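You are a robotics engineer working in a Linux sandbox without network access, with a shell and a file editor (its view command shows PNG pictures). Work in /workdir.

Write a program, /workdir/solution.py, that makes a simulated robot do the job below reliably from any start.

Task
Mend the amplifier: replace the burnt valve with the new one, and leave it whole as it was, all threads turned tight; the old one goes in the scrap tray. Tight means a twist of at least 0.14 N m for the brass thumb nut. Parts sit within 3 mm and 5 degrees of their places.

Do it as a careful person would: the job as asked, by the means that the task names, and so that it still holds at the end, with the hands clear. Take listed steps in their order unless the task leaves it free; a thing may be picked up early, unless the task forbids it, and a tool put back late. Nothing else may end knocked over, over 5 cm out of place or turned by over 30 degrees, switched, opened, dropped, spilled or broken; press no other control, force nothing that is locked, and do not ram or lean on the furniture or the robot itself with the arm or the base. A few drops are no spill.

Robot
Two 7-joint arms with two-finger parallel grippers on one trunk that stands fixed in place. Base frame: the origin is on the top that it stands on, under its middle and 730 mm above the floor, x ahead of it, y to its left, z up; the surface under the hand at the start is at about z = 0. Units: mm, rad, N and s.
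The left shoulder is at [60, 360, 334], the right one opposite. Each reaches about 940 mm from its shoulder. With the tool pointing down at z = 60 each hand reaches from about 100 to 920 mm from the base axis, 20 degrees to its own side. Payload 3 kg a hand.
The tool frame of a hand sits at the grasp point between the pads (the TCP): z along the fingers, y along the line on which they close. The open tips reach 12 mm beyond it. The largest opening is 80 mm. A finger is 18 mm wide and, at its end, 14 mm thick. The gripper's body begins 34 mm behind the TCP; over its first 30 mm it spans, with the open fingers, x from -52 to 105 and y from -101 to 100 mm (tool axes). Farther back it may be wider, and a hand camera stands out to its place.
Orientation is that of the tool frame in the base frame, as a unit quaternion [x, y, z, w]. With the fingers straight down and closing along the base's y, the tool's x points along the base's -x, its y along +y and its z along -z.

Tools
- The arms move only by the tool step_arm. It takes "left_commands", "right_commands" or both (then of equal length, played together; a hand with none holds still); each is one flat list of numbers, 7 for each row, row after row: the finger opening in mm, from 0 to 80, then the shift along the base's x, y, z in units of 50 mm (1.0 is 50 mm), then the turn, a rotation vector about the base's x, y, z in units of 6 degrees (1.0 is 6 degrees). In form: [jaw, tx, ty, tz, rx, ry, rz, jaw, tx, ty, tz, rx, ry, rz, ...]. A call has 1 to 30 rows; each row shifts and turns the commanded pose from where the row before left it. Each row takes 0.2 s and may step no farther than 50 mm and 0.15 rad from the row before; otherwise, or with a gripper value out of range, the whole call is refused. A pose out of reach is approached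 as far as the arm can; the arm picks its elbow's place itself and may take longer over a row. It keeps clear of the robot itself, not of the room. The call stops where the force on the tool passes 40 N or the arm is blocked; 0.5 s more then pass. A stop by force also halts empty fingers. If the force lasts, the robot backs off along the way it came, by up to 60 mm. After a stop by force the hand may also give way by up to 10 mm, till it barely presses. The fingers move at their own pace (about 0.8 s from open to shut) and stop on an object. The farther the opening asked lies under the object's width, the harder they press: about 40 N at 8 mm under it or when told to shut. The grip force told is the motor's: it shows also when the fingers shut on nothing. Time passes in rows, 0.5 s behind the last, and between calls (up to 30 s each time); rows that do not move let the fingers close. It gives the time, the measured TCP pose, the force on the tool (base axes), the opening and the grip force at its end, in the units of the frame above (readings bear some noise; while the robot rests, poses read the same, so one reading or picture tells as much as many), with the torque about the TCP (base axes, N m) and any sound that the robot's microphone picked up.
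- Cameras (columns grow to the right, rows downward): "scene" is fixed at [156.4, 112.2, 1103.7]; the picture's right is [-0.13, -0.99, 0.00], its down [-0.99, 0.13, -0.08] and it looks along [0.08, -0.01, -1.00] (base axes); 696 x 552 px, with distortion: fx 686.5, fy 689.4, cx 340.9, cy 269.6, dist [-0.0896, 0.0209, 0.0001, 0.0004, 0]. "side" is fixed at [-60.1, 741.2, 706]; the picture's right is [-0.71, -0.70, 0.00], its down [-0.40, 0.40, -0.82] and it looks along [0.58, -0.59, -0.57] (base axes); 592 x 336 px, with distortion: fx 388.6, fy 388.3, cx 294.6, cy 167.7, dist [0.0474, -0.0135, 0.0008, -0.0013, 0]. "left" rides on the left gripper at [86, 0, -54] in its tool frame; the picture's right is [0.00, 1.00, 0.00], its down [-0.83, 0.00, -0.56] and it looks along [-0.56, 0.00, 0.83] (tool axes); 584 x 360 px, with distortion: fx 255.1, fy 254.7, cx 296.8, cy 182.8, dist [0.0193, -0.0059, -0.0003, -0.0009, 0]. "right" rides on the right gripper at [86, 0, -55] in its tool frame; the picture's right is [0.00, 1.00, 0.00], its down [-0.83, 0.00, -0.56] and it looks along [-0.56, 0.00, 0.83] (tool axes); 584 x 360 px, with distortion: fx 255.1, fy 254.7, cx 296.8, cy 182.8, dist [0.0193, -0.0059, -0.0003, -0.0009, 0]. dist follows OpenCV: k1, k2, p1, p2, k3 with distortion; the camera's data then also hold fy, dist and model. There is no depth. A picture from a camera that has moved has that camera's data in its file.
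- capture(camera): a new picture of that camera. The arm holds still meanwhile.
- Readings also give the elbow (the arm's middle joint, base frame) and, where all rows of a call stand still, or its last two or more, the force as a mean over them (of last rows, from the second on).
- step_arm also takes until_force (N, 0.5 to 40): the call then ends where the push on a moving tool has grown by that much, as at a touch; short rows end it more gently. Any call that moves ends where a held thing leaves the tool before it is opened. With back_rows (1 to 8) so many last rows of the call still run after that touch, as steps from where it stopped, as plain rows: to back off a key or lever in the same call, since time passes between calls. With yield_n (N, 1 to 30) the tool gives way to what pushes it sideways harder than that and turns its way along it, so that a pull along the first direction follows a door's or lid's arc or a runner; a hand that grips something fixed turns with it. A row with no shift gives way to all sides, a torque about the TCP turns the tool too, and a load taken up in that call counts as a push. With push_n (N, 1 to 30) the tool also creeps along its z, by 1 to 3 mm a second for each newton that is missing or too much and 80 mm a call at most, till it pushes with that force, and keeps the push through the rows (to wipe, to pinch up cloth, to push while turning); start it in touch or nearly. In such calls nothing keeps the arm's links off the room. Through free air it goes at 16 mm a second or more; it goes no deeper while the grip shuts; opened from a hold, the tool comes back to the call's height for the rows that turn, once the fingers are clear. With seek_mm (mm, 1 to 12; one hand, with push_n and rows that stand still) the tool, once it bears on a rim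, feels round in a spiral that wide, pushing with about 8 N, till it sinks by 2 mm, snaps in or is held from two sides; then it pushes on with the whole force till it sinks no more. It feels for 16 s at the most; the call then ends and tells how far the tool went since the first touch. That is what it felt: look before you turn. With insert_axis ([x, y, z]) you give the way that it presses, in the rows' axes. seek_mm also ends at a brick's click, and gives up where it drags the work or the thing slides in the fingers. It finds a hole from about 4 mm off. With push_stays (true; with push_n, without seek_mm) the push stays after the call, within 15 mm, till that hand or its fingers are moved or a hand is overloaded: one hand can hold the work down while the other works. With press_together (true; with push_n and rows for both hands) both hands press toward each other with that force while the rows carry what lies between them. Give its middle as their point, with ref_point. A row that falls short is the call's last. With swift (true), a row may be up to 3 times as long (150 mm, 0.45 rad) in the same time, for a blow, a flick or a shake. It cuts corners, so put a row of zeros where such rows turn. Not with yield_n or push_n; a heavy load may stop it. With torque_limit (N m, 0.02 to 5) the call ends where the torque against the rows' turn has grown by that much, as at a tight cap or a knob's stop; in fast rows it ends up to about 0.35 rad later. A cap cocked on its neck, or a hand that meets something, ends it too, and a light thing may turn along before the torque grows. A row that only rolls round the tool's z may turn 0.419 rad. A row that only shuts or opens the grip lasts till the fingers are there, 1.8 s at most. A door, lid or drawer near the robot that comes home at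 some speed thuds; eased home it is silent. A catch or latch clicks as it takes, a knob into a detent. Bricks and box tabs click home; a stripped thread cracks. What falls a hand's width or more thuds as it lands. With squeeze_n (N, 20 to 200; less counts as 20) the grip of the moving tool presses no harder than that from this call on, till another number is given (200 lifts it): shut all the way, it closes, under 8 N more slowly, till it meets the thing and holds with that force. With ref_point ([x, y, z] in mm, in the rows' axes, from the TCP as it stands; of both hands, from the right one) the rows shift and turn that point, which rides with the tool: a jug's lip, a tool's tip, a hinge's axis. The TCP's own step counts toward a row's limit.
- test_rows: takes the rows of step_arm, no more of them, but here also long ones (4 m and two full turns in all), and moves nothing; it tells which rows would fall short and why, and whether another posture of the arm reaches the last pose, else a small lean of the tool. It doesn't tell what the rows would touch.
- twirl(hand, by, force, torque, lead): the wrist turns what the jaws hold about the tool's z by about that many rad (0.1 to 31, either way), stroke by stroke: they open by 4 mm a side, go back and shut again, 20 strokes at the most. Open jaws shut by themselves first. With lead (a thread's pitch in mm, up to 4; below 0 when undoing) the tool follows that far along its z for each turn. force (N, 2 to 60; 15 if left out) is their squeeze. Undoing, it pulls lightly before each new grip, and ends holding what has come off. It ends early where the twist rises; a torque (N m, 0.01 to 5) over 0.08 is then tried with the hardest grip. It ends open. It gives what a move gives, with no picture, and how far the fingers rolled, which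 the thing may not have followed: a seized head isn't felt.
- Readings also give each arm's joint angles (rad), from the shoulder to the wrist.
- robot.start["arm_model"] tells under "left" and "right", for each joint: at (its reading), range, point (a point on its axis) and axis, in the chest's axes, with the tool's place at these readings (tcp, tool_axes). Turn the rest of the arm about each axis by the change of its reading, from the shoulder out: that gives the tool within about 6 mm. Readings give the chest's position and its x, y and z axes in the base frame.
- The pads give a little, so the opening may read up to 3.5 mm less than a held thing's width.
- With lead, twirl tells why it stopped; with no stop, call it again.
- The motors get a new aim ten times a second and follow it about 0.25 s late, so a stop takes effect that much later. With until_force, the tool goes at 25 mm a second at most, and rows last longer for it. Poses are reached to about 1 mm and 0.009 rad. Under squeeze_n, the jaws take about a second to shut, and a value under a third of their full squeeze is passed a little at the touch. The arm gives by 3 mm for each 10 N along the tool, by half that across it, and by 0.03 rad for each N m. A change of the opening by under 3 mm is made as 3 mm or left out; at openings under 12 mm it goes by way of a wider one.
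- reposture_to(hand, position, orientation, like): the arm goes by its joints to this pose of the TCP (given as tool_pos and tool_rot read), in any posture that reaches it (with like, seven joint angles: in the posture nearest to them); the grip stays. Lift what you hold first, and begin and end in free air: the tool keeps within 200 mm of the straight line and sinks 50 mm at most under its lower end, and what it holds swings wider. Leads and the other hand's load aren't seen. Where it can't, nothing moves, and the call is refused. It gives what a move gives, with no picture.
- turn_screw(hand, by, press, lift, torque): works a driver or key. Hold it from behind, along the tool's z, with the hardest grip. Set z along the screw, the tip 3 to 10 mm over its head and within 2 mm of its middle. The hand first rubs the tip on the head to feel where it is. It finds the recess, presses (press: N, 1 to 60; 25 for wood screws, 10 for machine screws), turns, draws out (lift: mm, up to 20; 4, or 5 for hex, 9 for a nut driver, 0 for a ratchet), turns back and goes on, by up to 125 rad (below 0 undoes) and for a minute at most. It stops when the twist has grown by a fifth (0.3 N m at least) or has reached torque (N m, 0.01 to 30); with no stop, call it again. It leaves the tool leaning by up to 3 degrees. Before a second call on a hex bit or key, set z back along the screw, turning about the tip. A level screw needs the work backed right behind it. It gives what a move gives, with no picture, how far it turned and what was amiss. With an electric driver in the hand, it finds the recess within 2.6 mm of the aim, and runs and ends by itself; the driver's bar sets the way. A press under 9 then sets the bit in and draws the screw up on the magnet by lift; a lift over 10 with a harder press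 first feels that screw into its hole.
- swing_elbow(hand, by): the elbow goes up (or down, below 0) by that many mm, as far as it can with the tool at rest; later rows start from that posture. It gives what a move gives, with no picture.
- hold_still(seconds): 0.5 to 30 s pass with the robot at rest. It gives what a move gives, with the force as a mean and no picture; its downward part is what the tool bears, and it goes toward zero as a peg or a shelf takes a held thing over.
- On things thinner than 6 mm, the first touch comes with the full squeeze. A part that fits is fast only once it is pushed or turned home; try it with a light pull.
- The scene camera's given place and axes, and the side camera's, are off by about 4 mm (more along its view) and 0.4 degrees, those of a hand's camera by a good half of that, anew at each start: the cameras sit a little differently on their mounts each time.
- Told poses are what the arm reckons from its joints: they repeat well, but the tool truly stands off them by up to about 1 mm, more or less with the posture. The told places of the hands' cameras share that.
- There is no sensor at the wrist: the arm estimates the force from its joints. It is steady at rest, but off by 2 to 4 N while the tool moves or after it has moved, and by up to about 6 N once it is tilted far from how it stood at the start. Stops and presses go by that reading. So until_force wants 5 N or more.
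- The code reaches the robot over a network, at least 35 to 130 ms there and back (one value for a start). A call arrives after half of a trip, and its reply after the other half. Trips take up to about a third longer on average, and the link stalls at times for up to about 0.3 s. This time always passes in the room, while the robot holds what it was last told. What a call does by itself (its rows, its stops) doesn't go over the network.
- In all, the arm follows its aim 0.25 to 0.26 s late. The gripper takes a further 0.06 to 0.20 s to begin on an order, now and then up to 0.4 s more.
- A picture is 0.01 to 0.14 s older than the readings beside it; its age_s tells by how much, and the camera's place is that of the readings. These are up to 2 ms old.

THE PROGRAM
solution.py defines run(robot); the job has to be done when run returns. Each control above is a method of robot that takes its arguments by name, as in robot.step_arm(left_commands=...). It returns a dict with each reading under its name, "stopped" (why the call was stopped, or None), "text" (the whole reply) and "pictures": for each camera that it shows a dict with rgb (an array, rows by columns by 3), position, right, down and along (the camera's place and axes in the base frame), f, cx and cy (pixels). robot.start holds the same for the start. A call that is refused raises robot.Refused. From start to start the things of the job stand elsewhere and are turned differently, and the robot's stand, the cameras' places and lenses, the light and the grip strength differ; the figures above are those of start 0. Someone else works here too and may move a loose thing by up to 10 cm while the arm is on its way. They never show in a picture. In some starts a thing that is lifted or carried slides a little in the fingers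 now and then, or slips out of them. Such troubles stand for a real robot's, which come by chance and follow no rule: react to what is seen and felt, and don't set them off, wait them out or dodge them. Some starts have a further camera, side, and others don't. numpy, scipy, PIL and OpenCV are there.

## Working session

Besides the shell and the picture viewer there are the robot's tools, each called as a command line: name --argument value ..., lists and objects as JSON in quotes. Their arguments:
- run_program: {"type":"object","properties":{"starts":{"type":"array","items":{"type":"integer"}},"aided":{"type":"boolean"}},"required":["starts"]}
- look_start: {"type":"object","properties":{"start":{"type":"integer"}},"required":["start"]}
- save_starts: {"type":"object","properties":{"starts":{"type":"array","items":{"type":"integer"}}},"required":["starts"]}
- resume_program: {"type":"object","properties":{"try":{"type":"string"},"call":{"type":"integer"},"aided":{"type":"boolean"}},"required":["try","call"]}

Start 0 reads:
time_s: 0.0
left_tool_pos: [555.3, 409.3, 363.6]
left_tool_rot: [0.001, 1.0, 0.0, 0.0]
left_force: [0.0, 0.0, 0.0]
left_torque: [0.0, 0.0, 0.0]
left_opening: 80.0
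left_grip_force: 0.1
left_joint angles: [-0.096, -0.173, -0.003, 2.183, 0.0, 1.131, -0.099]
left_elbow: [87.0, 363.1, 660.0]
right_tool_pos: [568.3, -105.6, 405.8]
right_tool_rot: [0.0, 1.0, 0.0, 0.0]
right_force: [0.0, 0.0, 0.0]
right_torque: [0.0, 0.0, 0.0]
right_opening: 80.0
right_grip_force: 0.1
right_joint angles: [0.38, 0.023, 0.084, 1.85, -0.002, 1.269, 0.464]
right_elbow: [139.9, -319.9, 647.9]
chest position: [-0.0, 0.1, 334.0]
chest axes: [[1.0, 0.0, 0.0], [0.0, 1.0, 0.0], [0.0, 0.0, 1.0]]
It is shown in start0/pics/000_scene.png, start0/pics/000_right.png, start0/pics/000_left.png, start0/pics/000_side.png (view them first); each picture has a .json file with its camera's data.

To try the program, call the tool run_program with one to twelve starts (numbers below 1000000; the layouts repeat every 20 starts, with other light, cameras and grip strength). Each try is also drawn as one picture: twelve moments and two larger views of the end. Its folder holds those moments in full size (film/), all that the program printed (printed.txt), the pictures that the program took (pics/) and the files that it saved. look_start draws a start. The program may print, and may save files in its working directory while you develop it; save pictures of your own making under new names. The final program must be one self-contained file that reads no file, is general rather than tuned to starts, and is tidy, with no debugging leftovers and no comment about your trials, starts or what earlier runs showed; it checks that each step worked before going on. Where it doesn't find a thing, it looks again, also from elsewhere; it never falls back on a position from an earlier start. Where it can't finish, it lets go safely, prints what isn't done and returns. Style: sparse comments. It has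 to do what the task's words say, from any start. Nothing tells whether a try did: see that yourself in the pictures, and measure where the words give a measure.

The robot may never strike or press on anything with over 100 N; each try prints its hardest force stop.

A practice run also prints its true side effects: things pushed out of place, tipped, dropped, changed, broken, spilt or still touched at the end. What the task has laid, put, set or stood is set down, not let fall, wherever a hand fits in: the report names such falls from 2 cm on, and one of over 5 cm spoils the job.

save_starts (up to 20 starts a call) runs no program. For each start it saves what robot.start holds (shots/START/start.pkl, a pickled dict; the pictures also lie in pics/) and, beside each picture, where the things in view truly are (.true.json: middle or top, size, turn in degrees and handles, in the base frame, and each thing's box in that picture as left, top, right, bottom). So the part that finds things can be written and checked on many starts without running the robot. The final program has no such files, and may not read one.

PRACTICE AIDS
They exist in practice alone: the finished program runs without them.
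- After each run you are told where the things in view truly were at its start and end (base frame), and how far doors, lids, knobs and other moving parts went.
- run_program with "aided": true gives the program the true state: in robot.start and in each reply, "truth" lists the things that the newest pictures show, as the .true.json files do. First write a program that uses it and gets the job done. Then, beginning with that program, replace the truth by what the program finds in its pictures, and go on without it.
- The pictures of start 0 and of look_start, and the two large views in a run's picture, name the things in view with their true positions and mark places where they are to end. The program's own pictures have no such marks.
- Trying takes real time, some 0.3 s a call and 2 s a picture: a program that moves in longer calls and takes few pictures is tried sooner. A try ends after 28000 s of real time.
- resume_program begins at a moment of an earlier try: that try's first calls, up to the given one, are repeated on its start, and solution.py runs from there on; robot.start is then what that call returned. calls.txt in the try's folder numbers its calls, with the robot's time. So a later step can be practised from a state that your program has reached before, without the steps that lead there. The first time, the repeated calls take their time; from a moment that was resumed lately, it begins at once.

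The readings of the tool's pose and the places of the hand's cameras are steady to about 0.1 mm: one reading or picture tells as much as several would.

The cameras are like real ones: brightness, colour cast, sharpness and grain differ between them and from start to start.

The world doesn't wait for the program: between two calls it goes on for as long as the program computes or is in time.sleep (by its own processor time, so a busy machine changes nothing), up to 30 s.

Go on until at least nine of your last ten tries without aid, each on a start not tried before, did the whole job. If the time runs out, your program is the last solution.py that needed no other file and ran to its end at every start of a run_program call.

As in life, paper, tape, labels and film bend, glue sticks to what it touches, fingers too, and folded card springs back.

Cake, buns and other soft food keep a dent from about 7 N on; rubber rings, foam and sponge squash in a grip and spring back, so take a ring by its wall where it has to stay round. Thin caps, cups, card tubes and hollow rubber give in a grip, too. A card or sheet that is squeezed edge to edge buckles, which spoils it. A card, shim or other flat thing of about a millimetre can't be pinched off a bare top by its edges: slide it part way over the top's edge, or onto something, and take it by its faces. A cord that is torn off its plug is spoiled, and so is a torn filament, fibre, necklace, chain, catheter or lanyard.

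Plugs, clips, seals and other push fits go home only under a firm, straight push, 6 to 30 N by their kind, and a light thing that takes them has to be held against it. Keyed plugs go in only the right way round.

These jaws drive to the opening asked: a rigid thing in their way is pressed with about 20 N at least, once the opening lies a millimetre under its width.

```bash
cd /workdir; ls -laR . | head -50; cat start0/pics/*.json; nproc; free -g; python3 -V; pip list 2>/dev/null
```

```text
.:
total 16
drwxr-xr-x  4 agent agent 4096 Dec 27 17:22 .
drwxr-xr-x 22 root  root  4096 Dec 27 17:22 ..
drwxr-xr-x  2 agent agent 4096 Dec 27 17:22 pics
drwxr-xr-x  3 agent agent 4096 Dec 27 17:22 start0

./pics:
total 8
drwxr-xr-x 2 agent agent 4096 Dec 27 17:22 .
drwxr-xr-x 4 agent agent 4096 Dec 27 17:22 ..

./start0:
total 12
drwxr-xr-x 3 agent agent 4096 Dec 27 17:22 .
drwxr-xr-x 4 agent agent 4096 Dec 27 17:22 ..
drwxr-xr-x 2 agent agent 4096 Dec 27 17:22 pics

./start0/pics:
total 1188
drwxr-xr-x 2 agent agent   4096 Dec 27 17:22 .
drwxr-xr-x 3 agent agent   4096 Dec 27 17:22 ..
-rw-r--r-- 1 agent agent    268 Jan  1  1970 000_left.json
-rw-r--r-- 1 agent agent 245228 Jan  1  1970 000_left.png
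-rw-r--r-- 1 agent agent    274 Jan  1  1970 000_right.json
-rw-r--r-- 1 agent agent 231354 Jan  1  1970 000_right.png
-rw-r--r-- 1 agent agent    274 Jan  1  1970 000_scene.json
-rw-r--r-- 1 agent agent 429927 Jan  1  1970 000_scene.png
-rw-r--r-- 1 agent agent    274 Jan  1  1970 000_side.json
-rw-r--r-- 1 agent agent 279629 Jan  1  1970 000_side.png
{"position": [469.8, 409.6, 417.5], "right": [-0.0004, 1.0, -0.0], "down": [0.8272, 0.0004, 0.562], "along": [0.562, 0.0002, -0.8272], "f": 255.1, "cx": 296.8, "cy": 182.8, "fy": 254.7, "dist": [0.0193, -0.0059, -0.0003, -0.0009, 0], "model": "radial", "age_s": 0.034}{"position": [483.8, -105.8, 460.9], "right": [-0.0023, 1.0, -0.0004], "down": [0.8274, 0.0021, 0.5615], "along": [0.5615, 0.0009, -0.8274], "f": 255.1, "cx": 296.8, "cy": 182.8, "fy": 254.7, "dist": [0.0193, -0.0059, -0.0003, -0.0009, 0], "model": "radial", "age_s": 0.031}{"position": [156.4, 112.2, 1103.7], "right": [-0.1331, -0.9911, 0.0], "down": [-0.988, 0.1327, -0.0788], "along": [0.0781, -0.0105, -0.9969], "f": 686.5, "cx": 340.9, "cy": 269.6, "fy": 689.4, "dist": [-0.0896, 0.0209, 0.0001, 0.0004, 0], "model": "radial", "age_s": 0.089}{"position": [-60.1, 741.2, 706.0], "right": [-0.7094, -0.7048, 0.0], "down": [-0.3984, 0.401, -0.8249], "along": [0.5814, -0.5852, -0.5652], "f": 388.6, "cx": 294.6, "cy": 167.7, "fy": 388.3, "dist": [0.0474, -0.0135, 0.0008, -0.0013, 0], "model": "radial", "age_s": 0.111}2
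               total        used        free      shared  buff/cache   available
Mem:               3           0           3           0           0           3
Swap:              0           0           0
Python 3.13.15
```

View /workdir/start0/pics/000_scene.png

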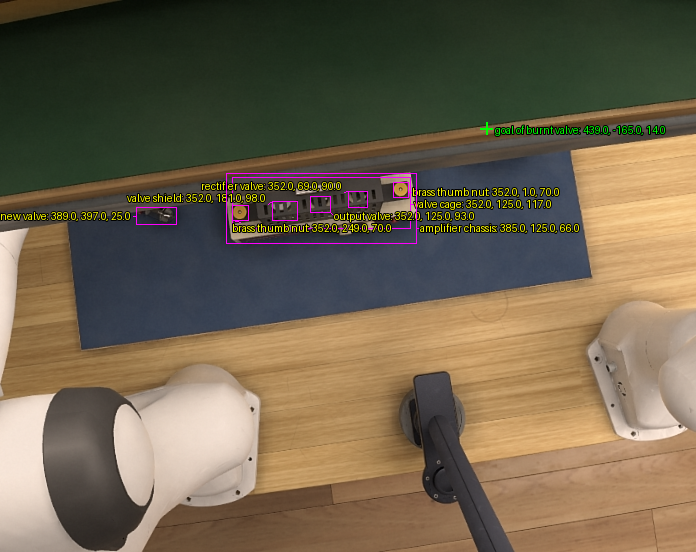

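View /workdir/start0/pics/000_right.png

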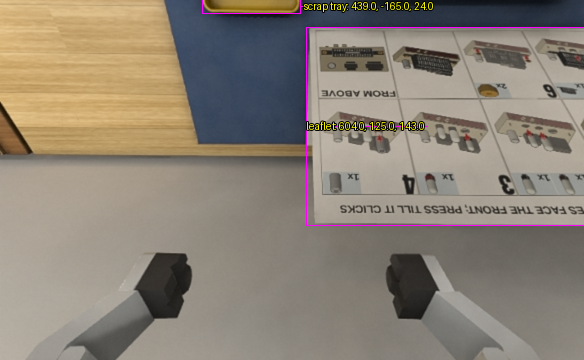

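View /workdir/start0/pics/000_left.png

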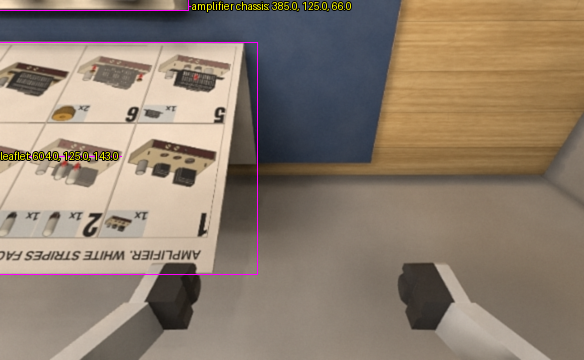

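View /workdir/start0/pics/000_side.png

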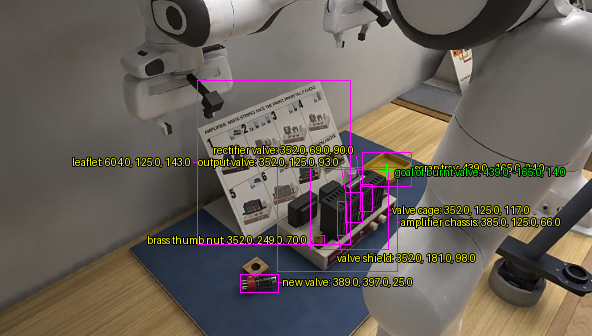

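save_starts --starts '[0,1,2,3,4,5,6,7,8,9,10,11,12,13,14,15,16,17,18,19]'

```text
shots/0: start.pkl, pics/000_scene.true.json, pics/000_right.true.json, pics/000_left.true.json, pics/000_side.true.json
shots/1: start.pkl, pics/000_scene.true.json, pics/000_right.true.json, pics/000_left.true.json, pics/000_side.true.json
shots/2: start.pkl, pics/000_scene.true.json, pics/000_right.true.json, pics/000_left.true.json, pics/000_side.true.json
shots/3: start.pkl, pics/000_scene.true.json, pics/000_right.true.json, pics/000_left.true.json, pics/000_side.true.json
shots/4: start.pkl, pics/000_scene.true.json, pics/000_right.true.json, pics/000_left.true.json, pics/000_side.true.json
shots/5: start.pkl, pics/000_scene.true.json, pics/000_right.true.json, pics/000_left.true.json, pics/000_side.true.json
shots/6: start.pkl, pics/000_scene.true.json, pics/000_right.true.json, pics/000_left.true.json, pics/000_side.true.json
shots/7: start.pkl, pics/000_scene.true.json, pics/000_right.true.json, pics/000_left.true.json, pics/000_side.true.json
shots/8: start.pkl, pics/000_scene.true.json, pics/000_right.true.json, pics/000_left.true.json, pics/000_side.true.json
shots/9: start.pkl, pics/000_scene.true.json, pics/000_right.true.json, pics/000_left.true.json, pics/000_side.true.json
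shots/10: start.pkl, pics/000_scene.true.json, pics/000_right.true.json, pics/000_left.true.json, pics/000_side.true.json
shots/11: start.pkl, pics/000_scene.true.json, pics/000_right.true.json, pics/000_left.true.json, pics/000_side.true.json
shots/12: start.pkl, pics/000_scene.true.json, pics/000_right.true.json, pics/000_left.true.json, pics/000_side.true.json
shots/13: start.pkl, pics/000_scene.true.json, pics/000_right.true.json, pics/000_left.true.json, pics/000_side.true.json
shots/14: start.pkl, pics/000_scene.true.json, pics/000_right.true.json, pics/000_left.true.json, pics/000_side.true.json
shots/15: start.pkl, pics/000_scene.true.json, pics/000_right.true.json, pics/000_left.true.json, pics/000_side.true.json
shots/16: start.pkl, pics/000_scene.true.json, pics/000_right.true.json, pics/000_left.true.json, pics/000_side.true.json
shots/17: start.pkl, pics/000_scene.true.json, pics/000_right.true.json, pics/000_left.true.json, pics/000_side.true.json
shots/18: start.pkl, pics/000_scene.true.json, pics/000_right.true.json, pics/000_left.true.json, pics/000_side.true.json
shots/19: start.pkl, pics/000_scene.true.json, pics/000_right.true.json, pics/000_left.true.json, pics/000_side.true.json
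```

```bash
cd /workdir; ls -R shots | head -60; python3 -c "
import numpy, scipy, cv2, PIL; print(numpy.__version__, scipy.__version__, cv2.__version__, PIL.__version__)"
```

```text
shots:
0
1
10
11
12
13
14
15
16
17
18
19
2
3
4
5
6
7
8
9

shots/0:
pics
start.pkl

shots/0/pics:
000_left.json
000_left.png
000_left.true.json
000_right.json
000_right.png
000_right.true.json
000_scene.json
000_scene.png
000_scene.true.json
000_side.json
000_side.png
000_side.true.json

shots/1:
pics
start.pkl

shots/1/pics:
000_left.json
000_left.png
000_left.true.json
000_right.json
000_right.png
000_right.true.json
000_scene.json
000_scene.png
000_scene.true.json
000_side.json
000_side.png
000_side.true.json

shots/10:
pics
2.3.5 1.16.1 4.12.0 12.3.0
```

```bash
cd /workdir; for c in scene side left right; do cat shots/0/pics/000_$c.true.json; echo; done; python3 -c "
import pickle
s=pickle.load(open('shots/0/start.pkl','rb'))
for k,v in s.items():
    if k!='pictures': print(k, v)
for k,v in s['pictures'].items():
    print(k,{a:(b if a!='rgb' else b.shape) for a,b in v.items()})
"
```

```text
{"time_s": 0.0, "things": [{"name": "valve cage", "centre": [352.0, 125.0, 117.0], "size": [275.0, 56.0, 114.0], "yaw": -90.0, "tilt": 0, "foot_top_z": [60.0, 174.0], "box": [232, 177, 410, 228]}, {"name": "new valve", "centre": [389.0, 397.0, 25.0], "size": [30.0, 30.0, 82.0], "yaw": -123.0, "tilt": 92, "foot_top_z": [8.0, 41.0], "box": [136, 207, 176, 224]}, {"name": "output valve", "centre": [352.0, 125.0, 93.0], "size": [35.0, 35.0, 94.0], "yaw": -90.0, "tilt": 0, "foot_top_z": [47.0, 140.0], "box": [310, 196, 330, 212]}, {"name": "rectifier valve", "centre": [352.0, 69.0, 90.0], "size": [30.0, 30.0, 88.0], "yaw": -90.0, "tilt": 0, "foot_top_z": [47.0, 134.0], "box": [348, 191, 367, 207]},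 {"name": "valve shield", "centre": [352.0, 181.0, 98.0], "size": [40.0, 40.0, 76.0], "yaw": -90.0, "tilt": 0, "foot_top_z": [60.0, 136.0], "box": [272, 201, 297, 220]}, {"name": "brass thumb nut", "centre": [352.0, 249.0, 70.0], "size": [21.0, 21.0, 14.0], "yaw": -90.0, "tilt": 0, "foot_top_z": [63.0, 77.0], "box": [232, 205, 248, 220]}, {"name": "brass thumb nut", "centre": [352.0, 1.0, 70.0], "size": [21.0, 21.0, 14.0], "yaw": -90.0, "tilt": 0, "foot_top_z": [63.0, 77.0], "box": [393, 182, 408, 197]}, {"name": "scrap tray", "top": [439.0, -165.0, 14.0], "size": [124.0, 94.0], "yaw": -90.0}, {"name": "leaflet", "centre": [604.0, 125.0, 143.0], "size": [420.0, 193.0, 265.0], "yaw": -90.0, "tilt": 0, "foot_top_z": [10.0, 275.0]}, {"name": "scrap tray", "centre": [439.0, -165.0, 24.0], "size": [130.0, 100.0, 28.0], "yaw": -90.0, "tilt": 0, "foot_top_z": [10.0, 38.0]}, {"name": "amplifier chassis", "centre": [385.0, 125.0, 66.0], "size": [290.0, 170.0, 112.0], "yaw": -90.0, "tilt": 0, "foot_top_z": [10.0, 122.0], "box": [226, 173, 416, 243]}]}
{"time_s": 0.0, "things": [{"name": "valve cage", "centre": [352.0, 125.0, 117.0], "size": [275.0, 56.0, 114.0], "yaw": -90.0, "tilt": 0, "foot_top_z": [60.0, 174.0], "box": [310, 169, 388, 249]}, {"name": "new valve", "centre": [389.0, 397.0, 25.0], "size": [30.0, 30.0, 82.0], "yaw": -123.0, "tilt": 92, "foot_top_z": [8.0, 41.0], "box": [240, 274, 278, 292]}, {"name": "output valve", "centre": [352.0, 125.0, 93.0], "size": [35.0, 35.0, 94.0], "yaw": -90.0, "tilt": 0, "foot_top_z": [47.0, 140.0], "box": [345, 192, 362, 222]}, {"name": "rectifier valve", "centre": [352.0, 69.0, 90.0], "size": [30.0, 30.0, 88.0], "yaw": -90.0, "tilt": 0, "foot_top_z": [47.0, 134.0], "box": [360, 184, 372, 211]}, {"name": "valve shield", "centre": [352.0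, 181.0, 98.0], "size": [40.0, 40.0, 76.0], "yaw": -90.0, "tilt": 0, "foot_top_z": [60.0, 136.0], "box": [337, 201, 346, 235]}, {"name": "brass thumb nut", "centre": [352.0, 249.0, 70.0], "size": [21.0, 21.0, 14.0], "yaw": -90.0, "tilt": 0, "foot_top_z": [63.0, 77.0], "box": [313, 235, 324, 245]}, {"name": "brass thumb nut", "centre": [352.0, 1.0, 70.0], "size": [21.0, 21.0, 14.0], "yaw": -90.0, "tilt": 0, "foot_top_z": [63.0, 77.0]}, {"name": "scrap tray", "top": [439.0, -165.0, 14.0], "size": [124.0, 94.0], "yaw": -90.0}, {"name": "leaflet", "centre": [604.0, 125.0, 143.0], "size": [420.0, 193.0, 265.0], "yaw": -90.0, "tilt": 0, "foot_top_z": [10.0, 275.0], "box": [197, 80, 350, 244]}, {"name": "scrap tray", "centre": [439.0, -165.0, 24.0], "size": [130.0, 100.0, 28.0], "yaw": -90.0, "tilt": 0, "foot_top_z": [10.0, 38.0], "box": [362, 152, 411, 186]}, {"name": "amplifier chassis", "centre": [385.0, 125.0, 66.0], "size": [290.0, 170.0, 112.0], "yaw": -90.0, "tilt": 0, "foot_top_z": [10.0, 122.0], "box": [277, 167, 397, 271]}]}
{"time_s": 0.0, "things": [{"name": "valve cage", "centre": [352.0, 125.0, 117.0], "size": [275.0, 56.0, 114.0], "yaw": -90.0, "tilt": 0, "foot_top_z": [60.0, 174.0]}, {"name": "new valve", "centre": [389.0, 397.0, 25.0], "size": [30.0, 30.0, 82.0], "yaw": -123.0, "tilt": 92, "foot_top_z": [8.0, 41.0]}, {"name": "output valve", "centre": [352.0, 125.0, 93.0], "size": [35.0, 35.0, 94.0], "yaw": -90.0, "tilt": 0, "foot_top_z": [47.0, 140.0]}, {"name": "rectifier valve", "centre": [352.0, 69.0, 90.0], "size": [30.0, 30.0, 88.0], "yaw": -90.0, "tilt": 0, "foot_top_z": [47.0, 134.0]}, {"name": "valve shield", "centre": [352.0, 181.0, 98.0], "size": [40.0, 40.0, 76.0], "yaw": -90.0, "tilt": 0, "foot_top_z": [60.0, 136.0]}, {"name": "brass thumb nut", "centre":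 [352.0, 249.0, 70.0], "size": [21.0, 21.0, 14.0], "yaw": -90.0, "tilt": 0, "foot_top_z": [63.0, 77.0]}, {"name": "brass thumb nut", "centre": [352.0, 1.0, 70.0], "size": [21.0, 21.0, 14.0], "yaw": -90.0, "tilt": 0, "foot_top_z": [63.0, 77.0]}, {"name": "scrap tray", "top": [439.0, -165.0, 14.0], "size": [124.0, 94.0], "yaw": -90.0}, {"name": "leaflet", "centre": [604.0, 125.0, 143.0], "size": [420.0, 193.0, 265.0], "yaw": -90.0, "tilt": 0, "foot_top_z": [10.0, 275.0], "box": [-4, 42, 257, 274]}, {"name": "scrap tray", "centre": [439.0, -165.0, 24.0], "size": [130.0, 100.0, 28.0], "yaw": -90.0, "tilt": 0, "foot_top_z": [10.0, 38.0]}, {"name": "amplifier chassis", "centre": [385.0, 125.0, 66.0], "size": [290.0, 170.0, 112.0], "yaw": -90.0, "tilt": 0, "foot_top_z": [10.0, 122.0], "box": [-4, -2, 188, 10]}]}
{"time_s": 0.0, "things": [{"name": "valve cage", "centre": [352.0, 125.0, 117.0], "size": [275.0, 56.0, 114.0], "yaw": -90.0, "tilt": 0, "foot_top_z": [60.0, 174.0]}, {"name": "new valve", "centre": [389.0, 397.0, 25.0], "size": [30.0, 30.0, 82.0], "yaw": -123.0, "tilt": 92, "foot_top_z": [8.0, 41.0]}, {"name": "output valve", "centre": [352.0, 125.0, 93.0], "size": [35.0, 35.0, 94.0], "yaw": -90.0, "tilt": 0, "foot_top_z": [47.0, 140.0]}, {"name": "rectifier valve", "centre": [352.0, 69.0, 90.0], "size": [30.0, 30.0, 88.0], "yaw": -90.0, "tilt": 0, "foot_top_z": [47.0, 134.0]}, {"name": "valve shield", "centre": [352.0, 181.0, 98.0], "size": [40.0, 40.0, 76.0], "yaw": -90.0, "tilt": 0, "foot_top_z": [60.0, 136.0]}, {"name": "brass thumb nut", "centre": [352.0, 249.0, 70.0], "size": [21.0, 21.0, 14.0], "yaw": -90.0, "tilt": 0, "foot_top_z": [63.0, 77.0]}, {"name": "brass thumb nut", "centre": [352.0, 1.0, 70.0], "size": [21.0, 21.0, 14.0], "yaw": -90.0, "tilt": 0, "foot_top_z":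 [63.0, 77.0]}, {"name": "scrap tray", "top": [439.0, -165.0, 14.0], "size": [124.0, 94.0], "yaw": -90.0}, {"name": "leaflet", "centre": [604.0, 125.0, 143.0], "size": [420.0, 193.0, 265.0], "yaw": -90.0, "tilt": 0, "foot_top_z": [10.0, 275.0], "box": [306, 27, 596, 225]}, {"name": "scrap tray", "centre": [439.0, -165.0, 24.0], "size": [130.0, 100.0, 28.0], "yaw": -90.0, "tilt": 0, "foot_top_z": [10.0, 38.0], "box": [202, -1, 300, 13]}, {"name": "amplifier chassis", "centre": [385.0, 125.0, 66.0], "size": [290.0, 170.0, 112.0], "yaw": -90.0, "tilt": 0, "foot_top_z": [10.0, 122.0]}]}
stopped None
text time_s: 0.0
left_tool_pos: [555.3, 409.3, 363.6]
left_tool_rot: [0.001, 1.0, 0.0, 0.0]
left_force: [0.0, 0.0, 0.0]
left_torque: [0.0, 0.0, 0.0]
left_opening: 80.0
left_grip_force: 0.1
left_joint angles: [-0.096, -0.173, -0.003, 2.183, 0.0, 1.131, -0.099]
left_elbow: [87.0, 363.1, 660.0]
right_tool_pos: [568.3, -105.6, 405.8]
right_tool_rot: [0.0, 1.0, 0.0, 0.0]
right_force: [0.0, 0.0, 0.0]
right_torque: [0.0, 0.0, 0.0]
right_opening: 80.0
right_grip_force: 0.1
right_joint angles: [0.38, 0.023, 0.084, 1.85, -0.002, 1.269, 0.464]
right_elbow: [139.9, -319.9, 647.9]
chest position: [-0.0, 0.1, 334.0]
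chest axes: [[1.0, 0.0, 0.0], [0.0, 1.0, 0.0], [0.0, 0.0, 1.0]]
time_s 0.0
left_tool_pos [555.3, 409.3, 363.6]
left_tool_rot [0.001, 1.0, 0.0, 0.0]
left_force [0.0, 0.0, 0.0]
left_torque [0.0, 0.0, 0.0]
left_opening 80.0
left_grip_force 0.1
left_joint angles [-0.096, -0.173, -0.003, 2.183, 0.0, 1.131, -0.099]
left_elbow [87.0, 363.1, 660.0]
right_tool_pos [568.3, -105.6, 405.8]
right_tool_rot [0.0, 1.0, 0.0, 0.0]
right_force [0.0, 0.0, 0.0]
right_torque [0.0, 0.0, 0.0]
right_opening 80.0
right_grip_force 0.1
right_joint angles [0.38, 0.023, 0.084, 1.85, -0.002, 1.269, 0.464]
right_elbow [139.9, -319.9, 647.9]
chest position [-0.0, 0.1, 334.0]
chest axes [[1.0, 0.0, 0.0], [0.0, 1.0, 0.0], [0.0, 0.0, 1.0]]
arm_model {'left': {'at': [-0.09652, -0.17244, -0.00262, 2.18323, -0.00087, 1.13028, -0.10018], 'range': [[-2.86234, 2.86234], [-1.72788, 1.72788], [-2.86234, 2.86234], [0.10472, 3.03687], [-2.86234, 2.86234], [-0.57596, 3.12414], [-3.64774, 2.07694]], 'point': [[60.0, 360.0, 0.0], [60.0, 360.0, 0.0], [6.0, 354.8, 311.3], [86.9, 362.8, 325.5], [467.6, 400.6, 236.6], [467.6, 400.6, 236.6], [555.2, 409.3, 129.6]], 'axis': [[0.0, 0.0, -1.0], [-0.0963, 0.9954, 0.0], [0.1708, 0.0165, -0.9852], [-0.0989, 0.9951, -0.0005], [-0.9003, -0.0893, 0.4259], [-0.0986, 0.9951, 0.0003], [-0.0004, -0.0004, 1.0]], 'slides': [False, False, False, False, False, False, False], 'tcp': [555.3, 409.4, 29.6], 'tool_axes': [[-1.0, 0.0015, -0.0004], [0.0015, 1.0, 0.0004], [0.0004, 0.0004, -1.0]]}, 'right': {'at': [0.37996, 0.02199, 0.08447, 1.85092, -0.00175, 1.26885, 0.46478], 'range': [[-2.86234, 2.86234], [-1.72788, 1.72788], [-2.86234, 2.86234], [0.10472, 3.03687], [-2.86234, 2.86234], [-0.57596, 3.12414], [-3.64774, 2.07694]], 'point': [[60.0, -360.0, 0.0], [60.0, -360.0, 0.0], [66.5, -357.4,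 316.0], [140.2, -320.5, 314.1], [489.9, -145.2, 278.7], [489.9, -145.2, 278.7], [568.5, -105.7, 171.7]], 'axis': [[0.0, 0.0, 1.0], [-0.3709, 0.9287, 0.0], [0.0205, 0.0082, 0.9998], [-0.448, 0.8941, 0.0019], [0.8533, 0.4282, -0.2975], [-0.4484, 0.8938, 0.0001], [-0.0002, 0.0, -1.0]], 'slides': [False, False, False, False, False, False, False], 'tcp': [568.5, -105.7, 71.7], 'tool_axes': [[-1.0, -0.0003, 0.0002], [-0.0003, 1.0, 0.0], [-0.0002, 0.0, -1.0]]}}
scene {'position': array([ 156.4,  112.2, 1103.7]), 'right': array([-0.1331, -0.9911,  0.    ]), 'down': array([-0.988 ,  0.1327, -0.0788]), 'along': array([ 0.0781, -0.0105, -0.9969]), 'f': 686.5, 'cx': 340.9, 'cy': 269.6, 'fy': 689.4, 'dist': array([-0.0896,  0.0209,  0.0001,  0.0004,  0.    ]), 'model': 'radial', 'age_s': 0.089, 'rgb': (552, 696, 3)}
right {'position': array([ 483.8, -105.8,  460.9]), 'right': array([-2.3e-03,  1.0e+00, -4.0e-04]), 'down': array([0.8274, 0.0021, 0.5615]), 'along': array([ 0.5615,  0.0009, -0.8274]), 'f': 255.1, 'cx': 296.8, 'cy': 182.8, 'fy': 254.7, 'dist': array([ 0.0193, -0.0059, -0.0003, -0.0009,  0.    ]), 'model': 'radial', 'age_s': 0.031, 'rgb': (360, 584, 3)}
left {'position': array([469.8, 409.6, 417.5]), 'right': array([-4.e-04,  1.e+00, -0.e+00]), 'down': array([8.272e-01, 4.000e-04, 5.620e-01]), 'along': array([ 5.620e-01,  2.000e-04, -8.272e-01]), 'f': 255.1, 'cx': 296.8, 'cy': 182.8, 'fy': 254.7, 'dist': array([ 0.0193, -0.0059, -0.0003, -0.0009,  0.    ]), 'model': 'radial', 'age_s': 0.034, 'rgb': (360, 584, 3)}
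side {'position': array([-60.1, 741.2, 706. ]), 'right': array([-0.7094, -0.7048,  0.    ]), 'down': array([-0.3984,  0.401 , -0.8249]), 'along': array([ 0.5814, -0.5852, -0.5652]), 'f': 388.6, 'cx': 294.6, 'cy': 167.7, 'fy': 388.3, 'dist': array([ 0.0474, -0.0135,  0.0008, -0.0013,  0.    ]), 'model': 'radial', 'age_s': 0.111, 'rgb': (336, 592, 3)}
```

```bash
cd /workdir; mkdir -p v; python3 -c "
import cv2,numpy as np
for cam,(w,h) in (('scene',(400,317)),('side',(480,272))):
    ims=[]
    for i in range(20):
        im=cv2.imread(f'shots/{i}/pics/000_{cam}.png')
        if im is None: im=np.zeros((h,w,3),np.uint8)
        print(i,im.shape,end=' ')
        im=cv2.resize(im,(w,h),interpolation=cv2.INTER_AREA); cv2.putText(im,str(i),(5,20),0,0.7,(0,255,255),2); ims.append(im)
    cv2.imwrite(f'v/{cam}_all.png',np.vstack([np.hstack(ims[r*4:r*4+4]) for r in range(5)]))
"
```

```text
0 (552, 696, 3) 1 (552, 696, 3) 2 (552, 696, 3) 3 (552, 696, 3) 4 (552, 696, 3) 5 (552, 696, 3) 6 (552, 696, 3) 7 (552, 696, 3) 8 (552, 696, 3) 9 (552, 696, 3) 10 (552, 696, 3) 11 (552, 696, 3) 12 (552, 696, 3) 13 (552, 696, 3) 14 (552, 696, 3) 15 (552, 696, 3) 16 (552, 696, 3) 17 (552, 696, 3) 18 (552, 696, 3) 19 (552, 696, 3) 0 (336, 592, 3) 1 (336, 592, 3) 2 (336, 592, 3) 3 (336, 592, 3) 4 (336, 592, 3) 5 (336, 592, 3) 6 (336, 592, 3) 7 (336, 592, 3) 8 (336, 592, 3) 9 (336, 592, 3) 10 (336, 592, 3) 11 (336, 592, 3) 12 (336, 592, 3) 13 (336, 592, 3) 14 (336, 592, 3) 15 (336, 592, 3) 16 (336, 592, 3) 17 (336, 592, 3) 18 (336, 592, 3) 19 (336, 592, 3) 
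```

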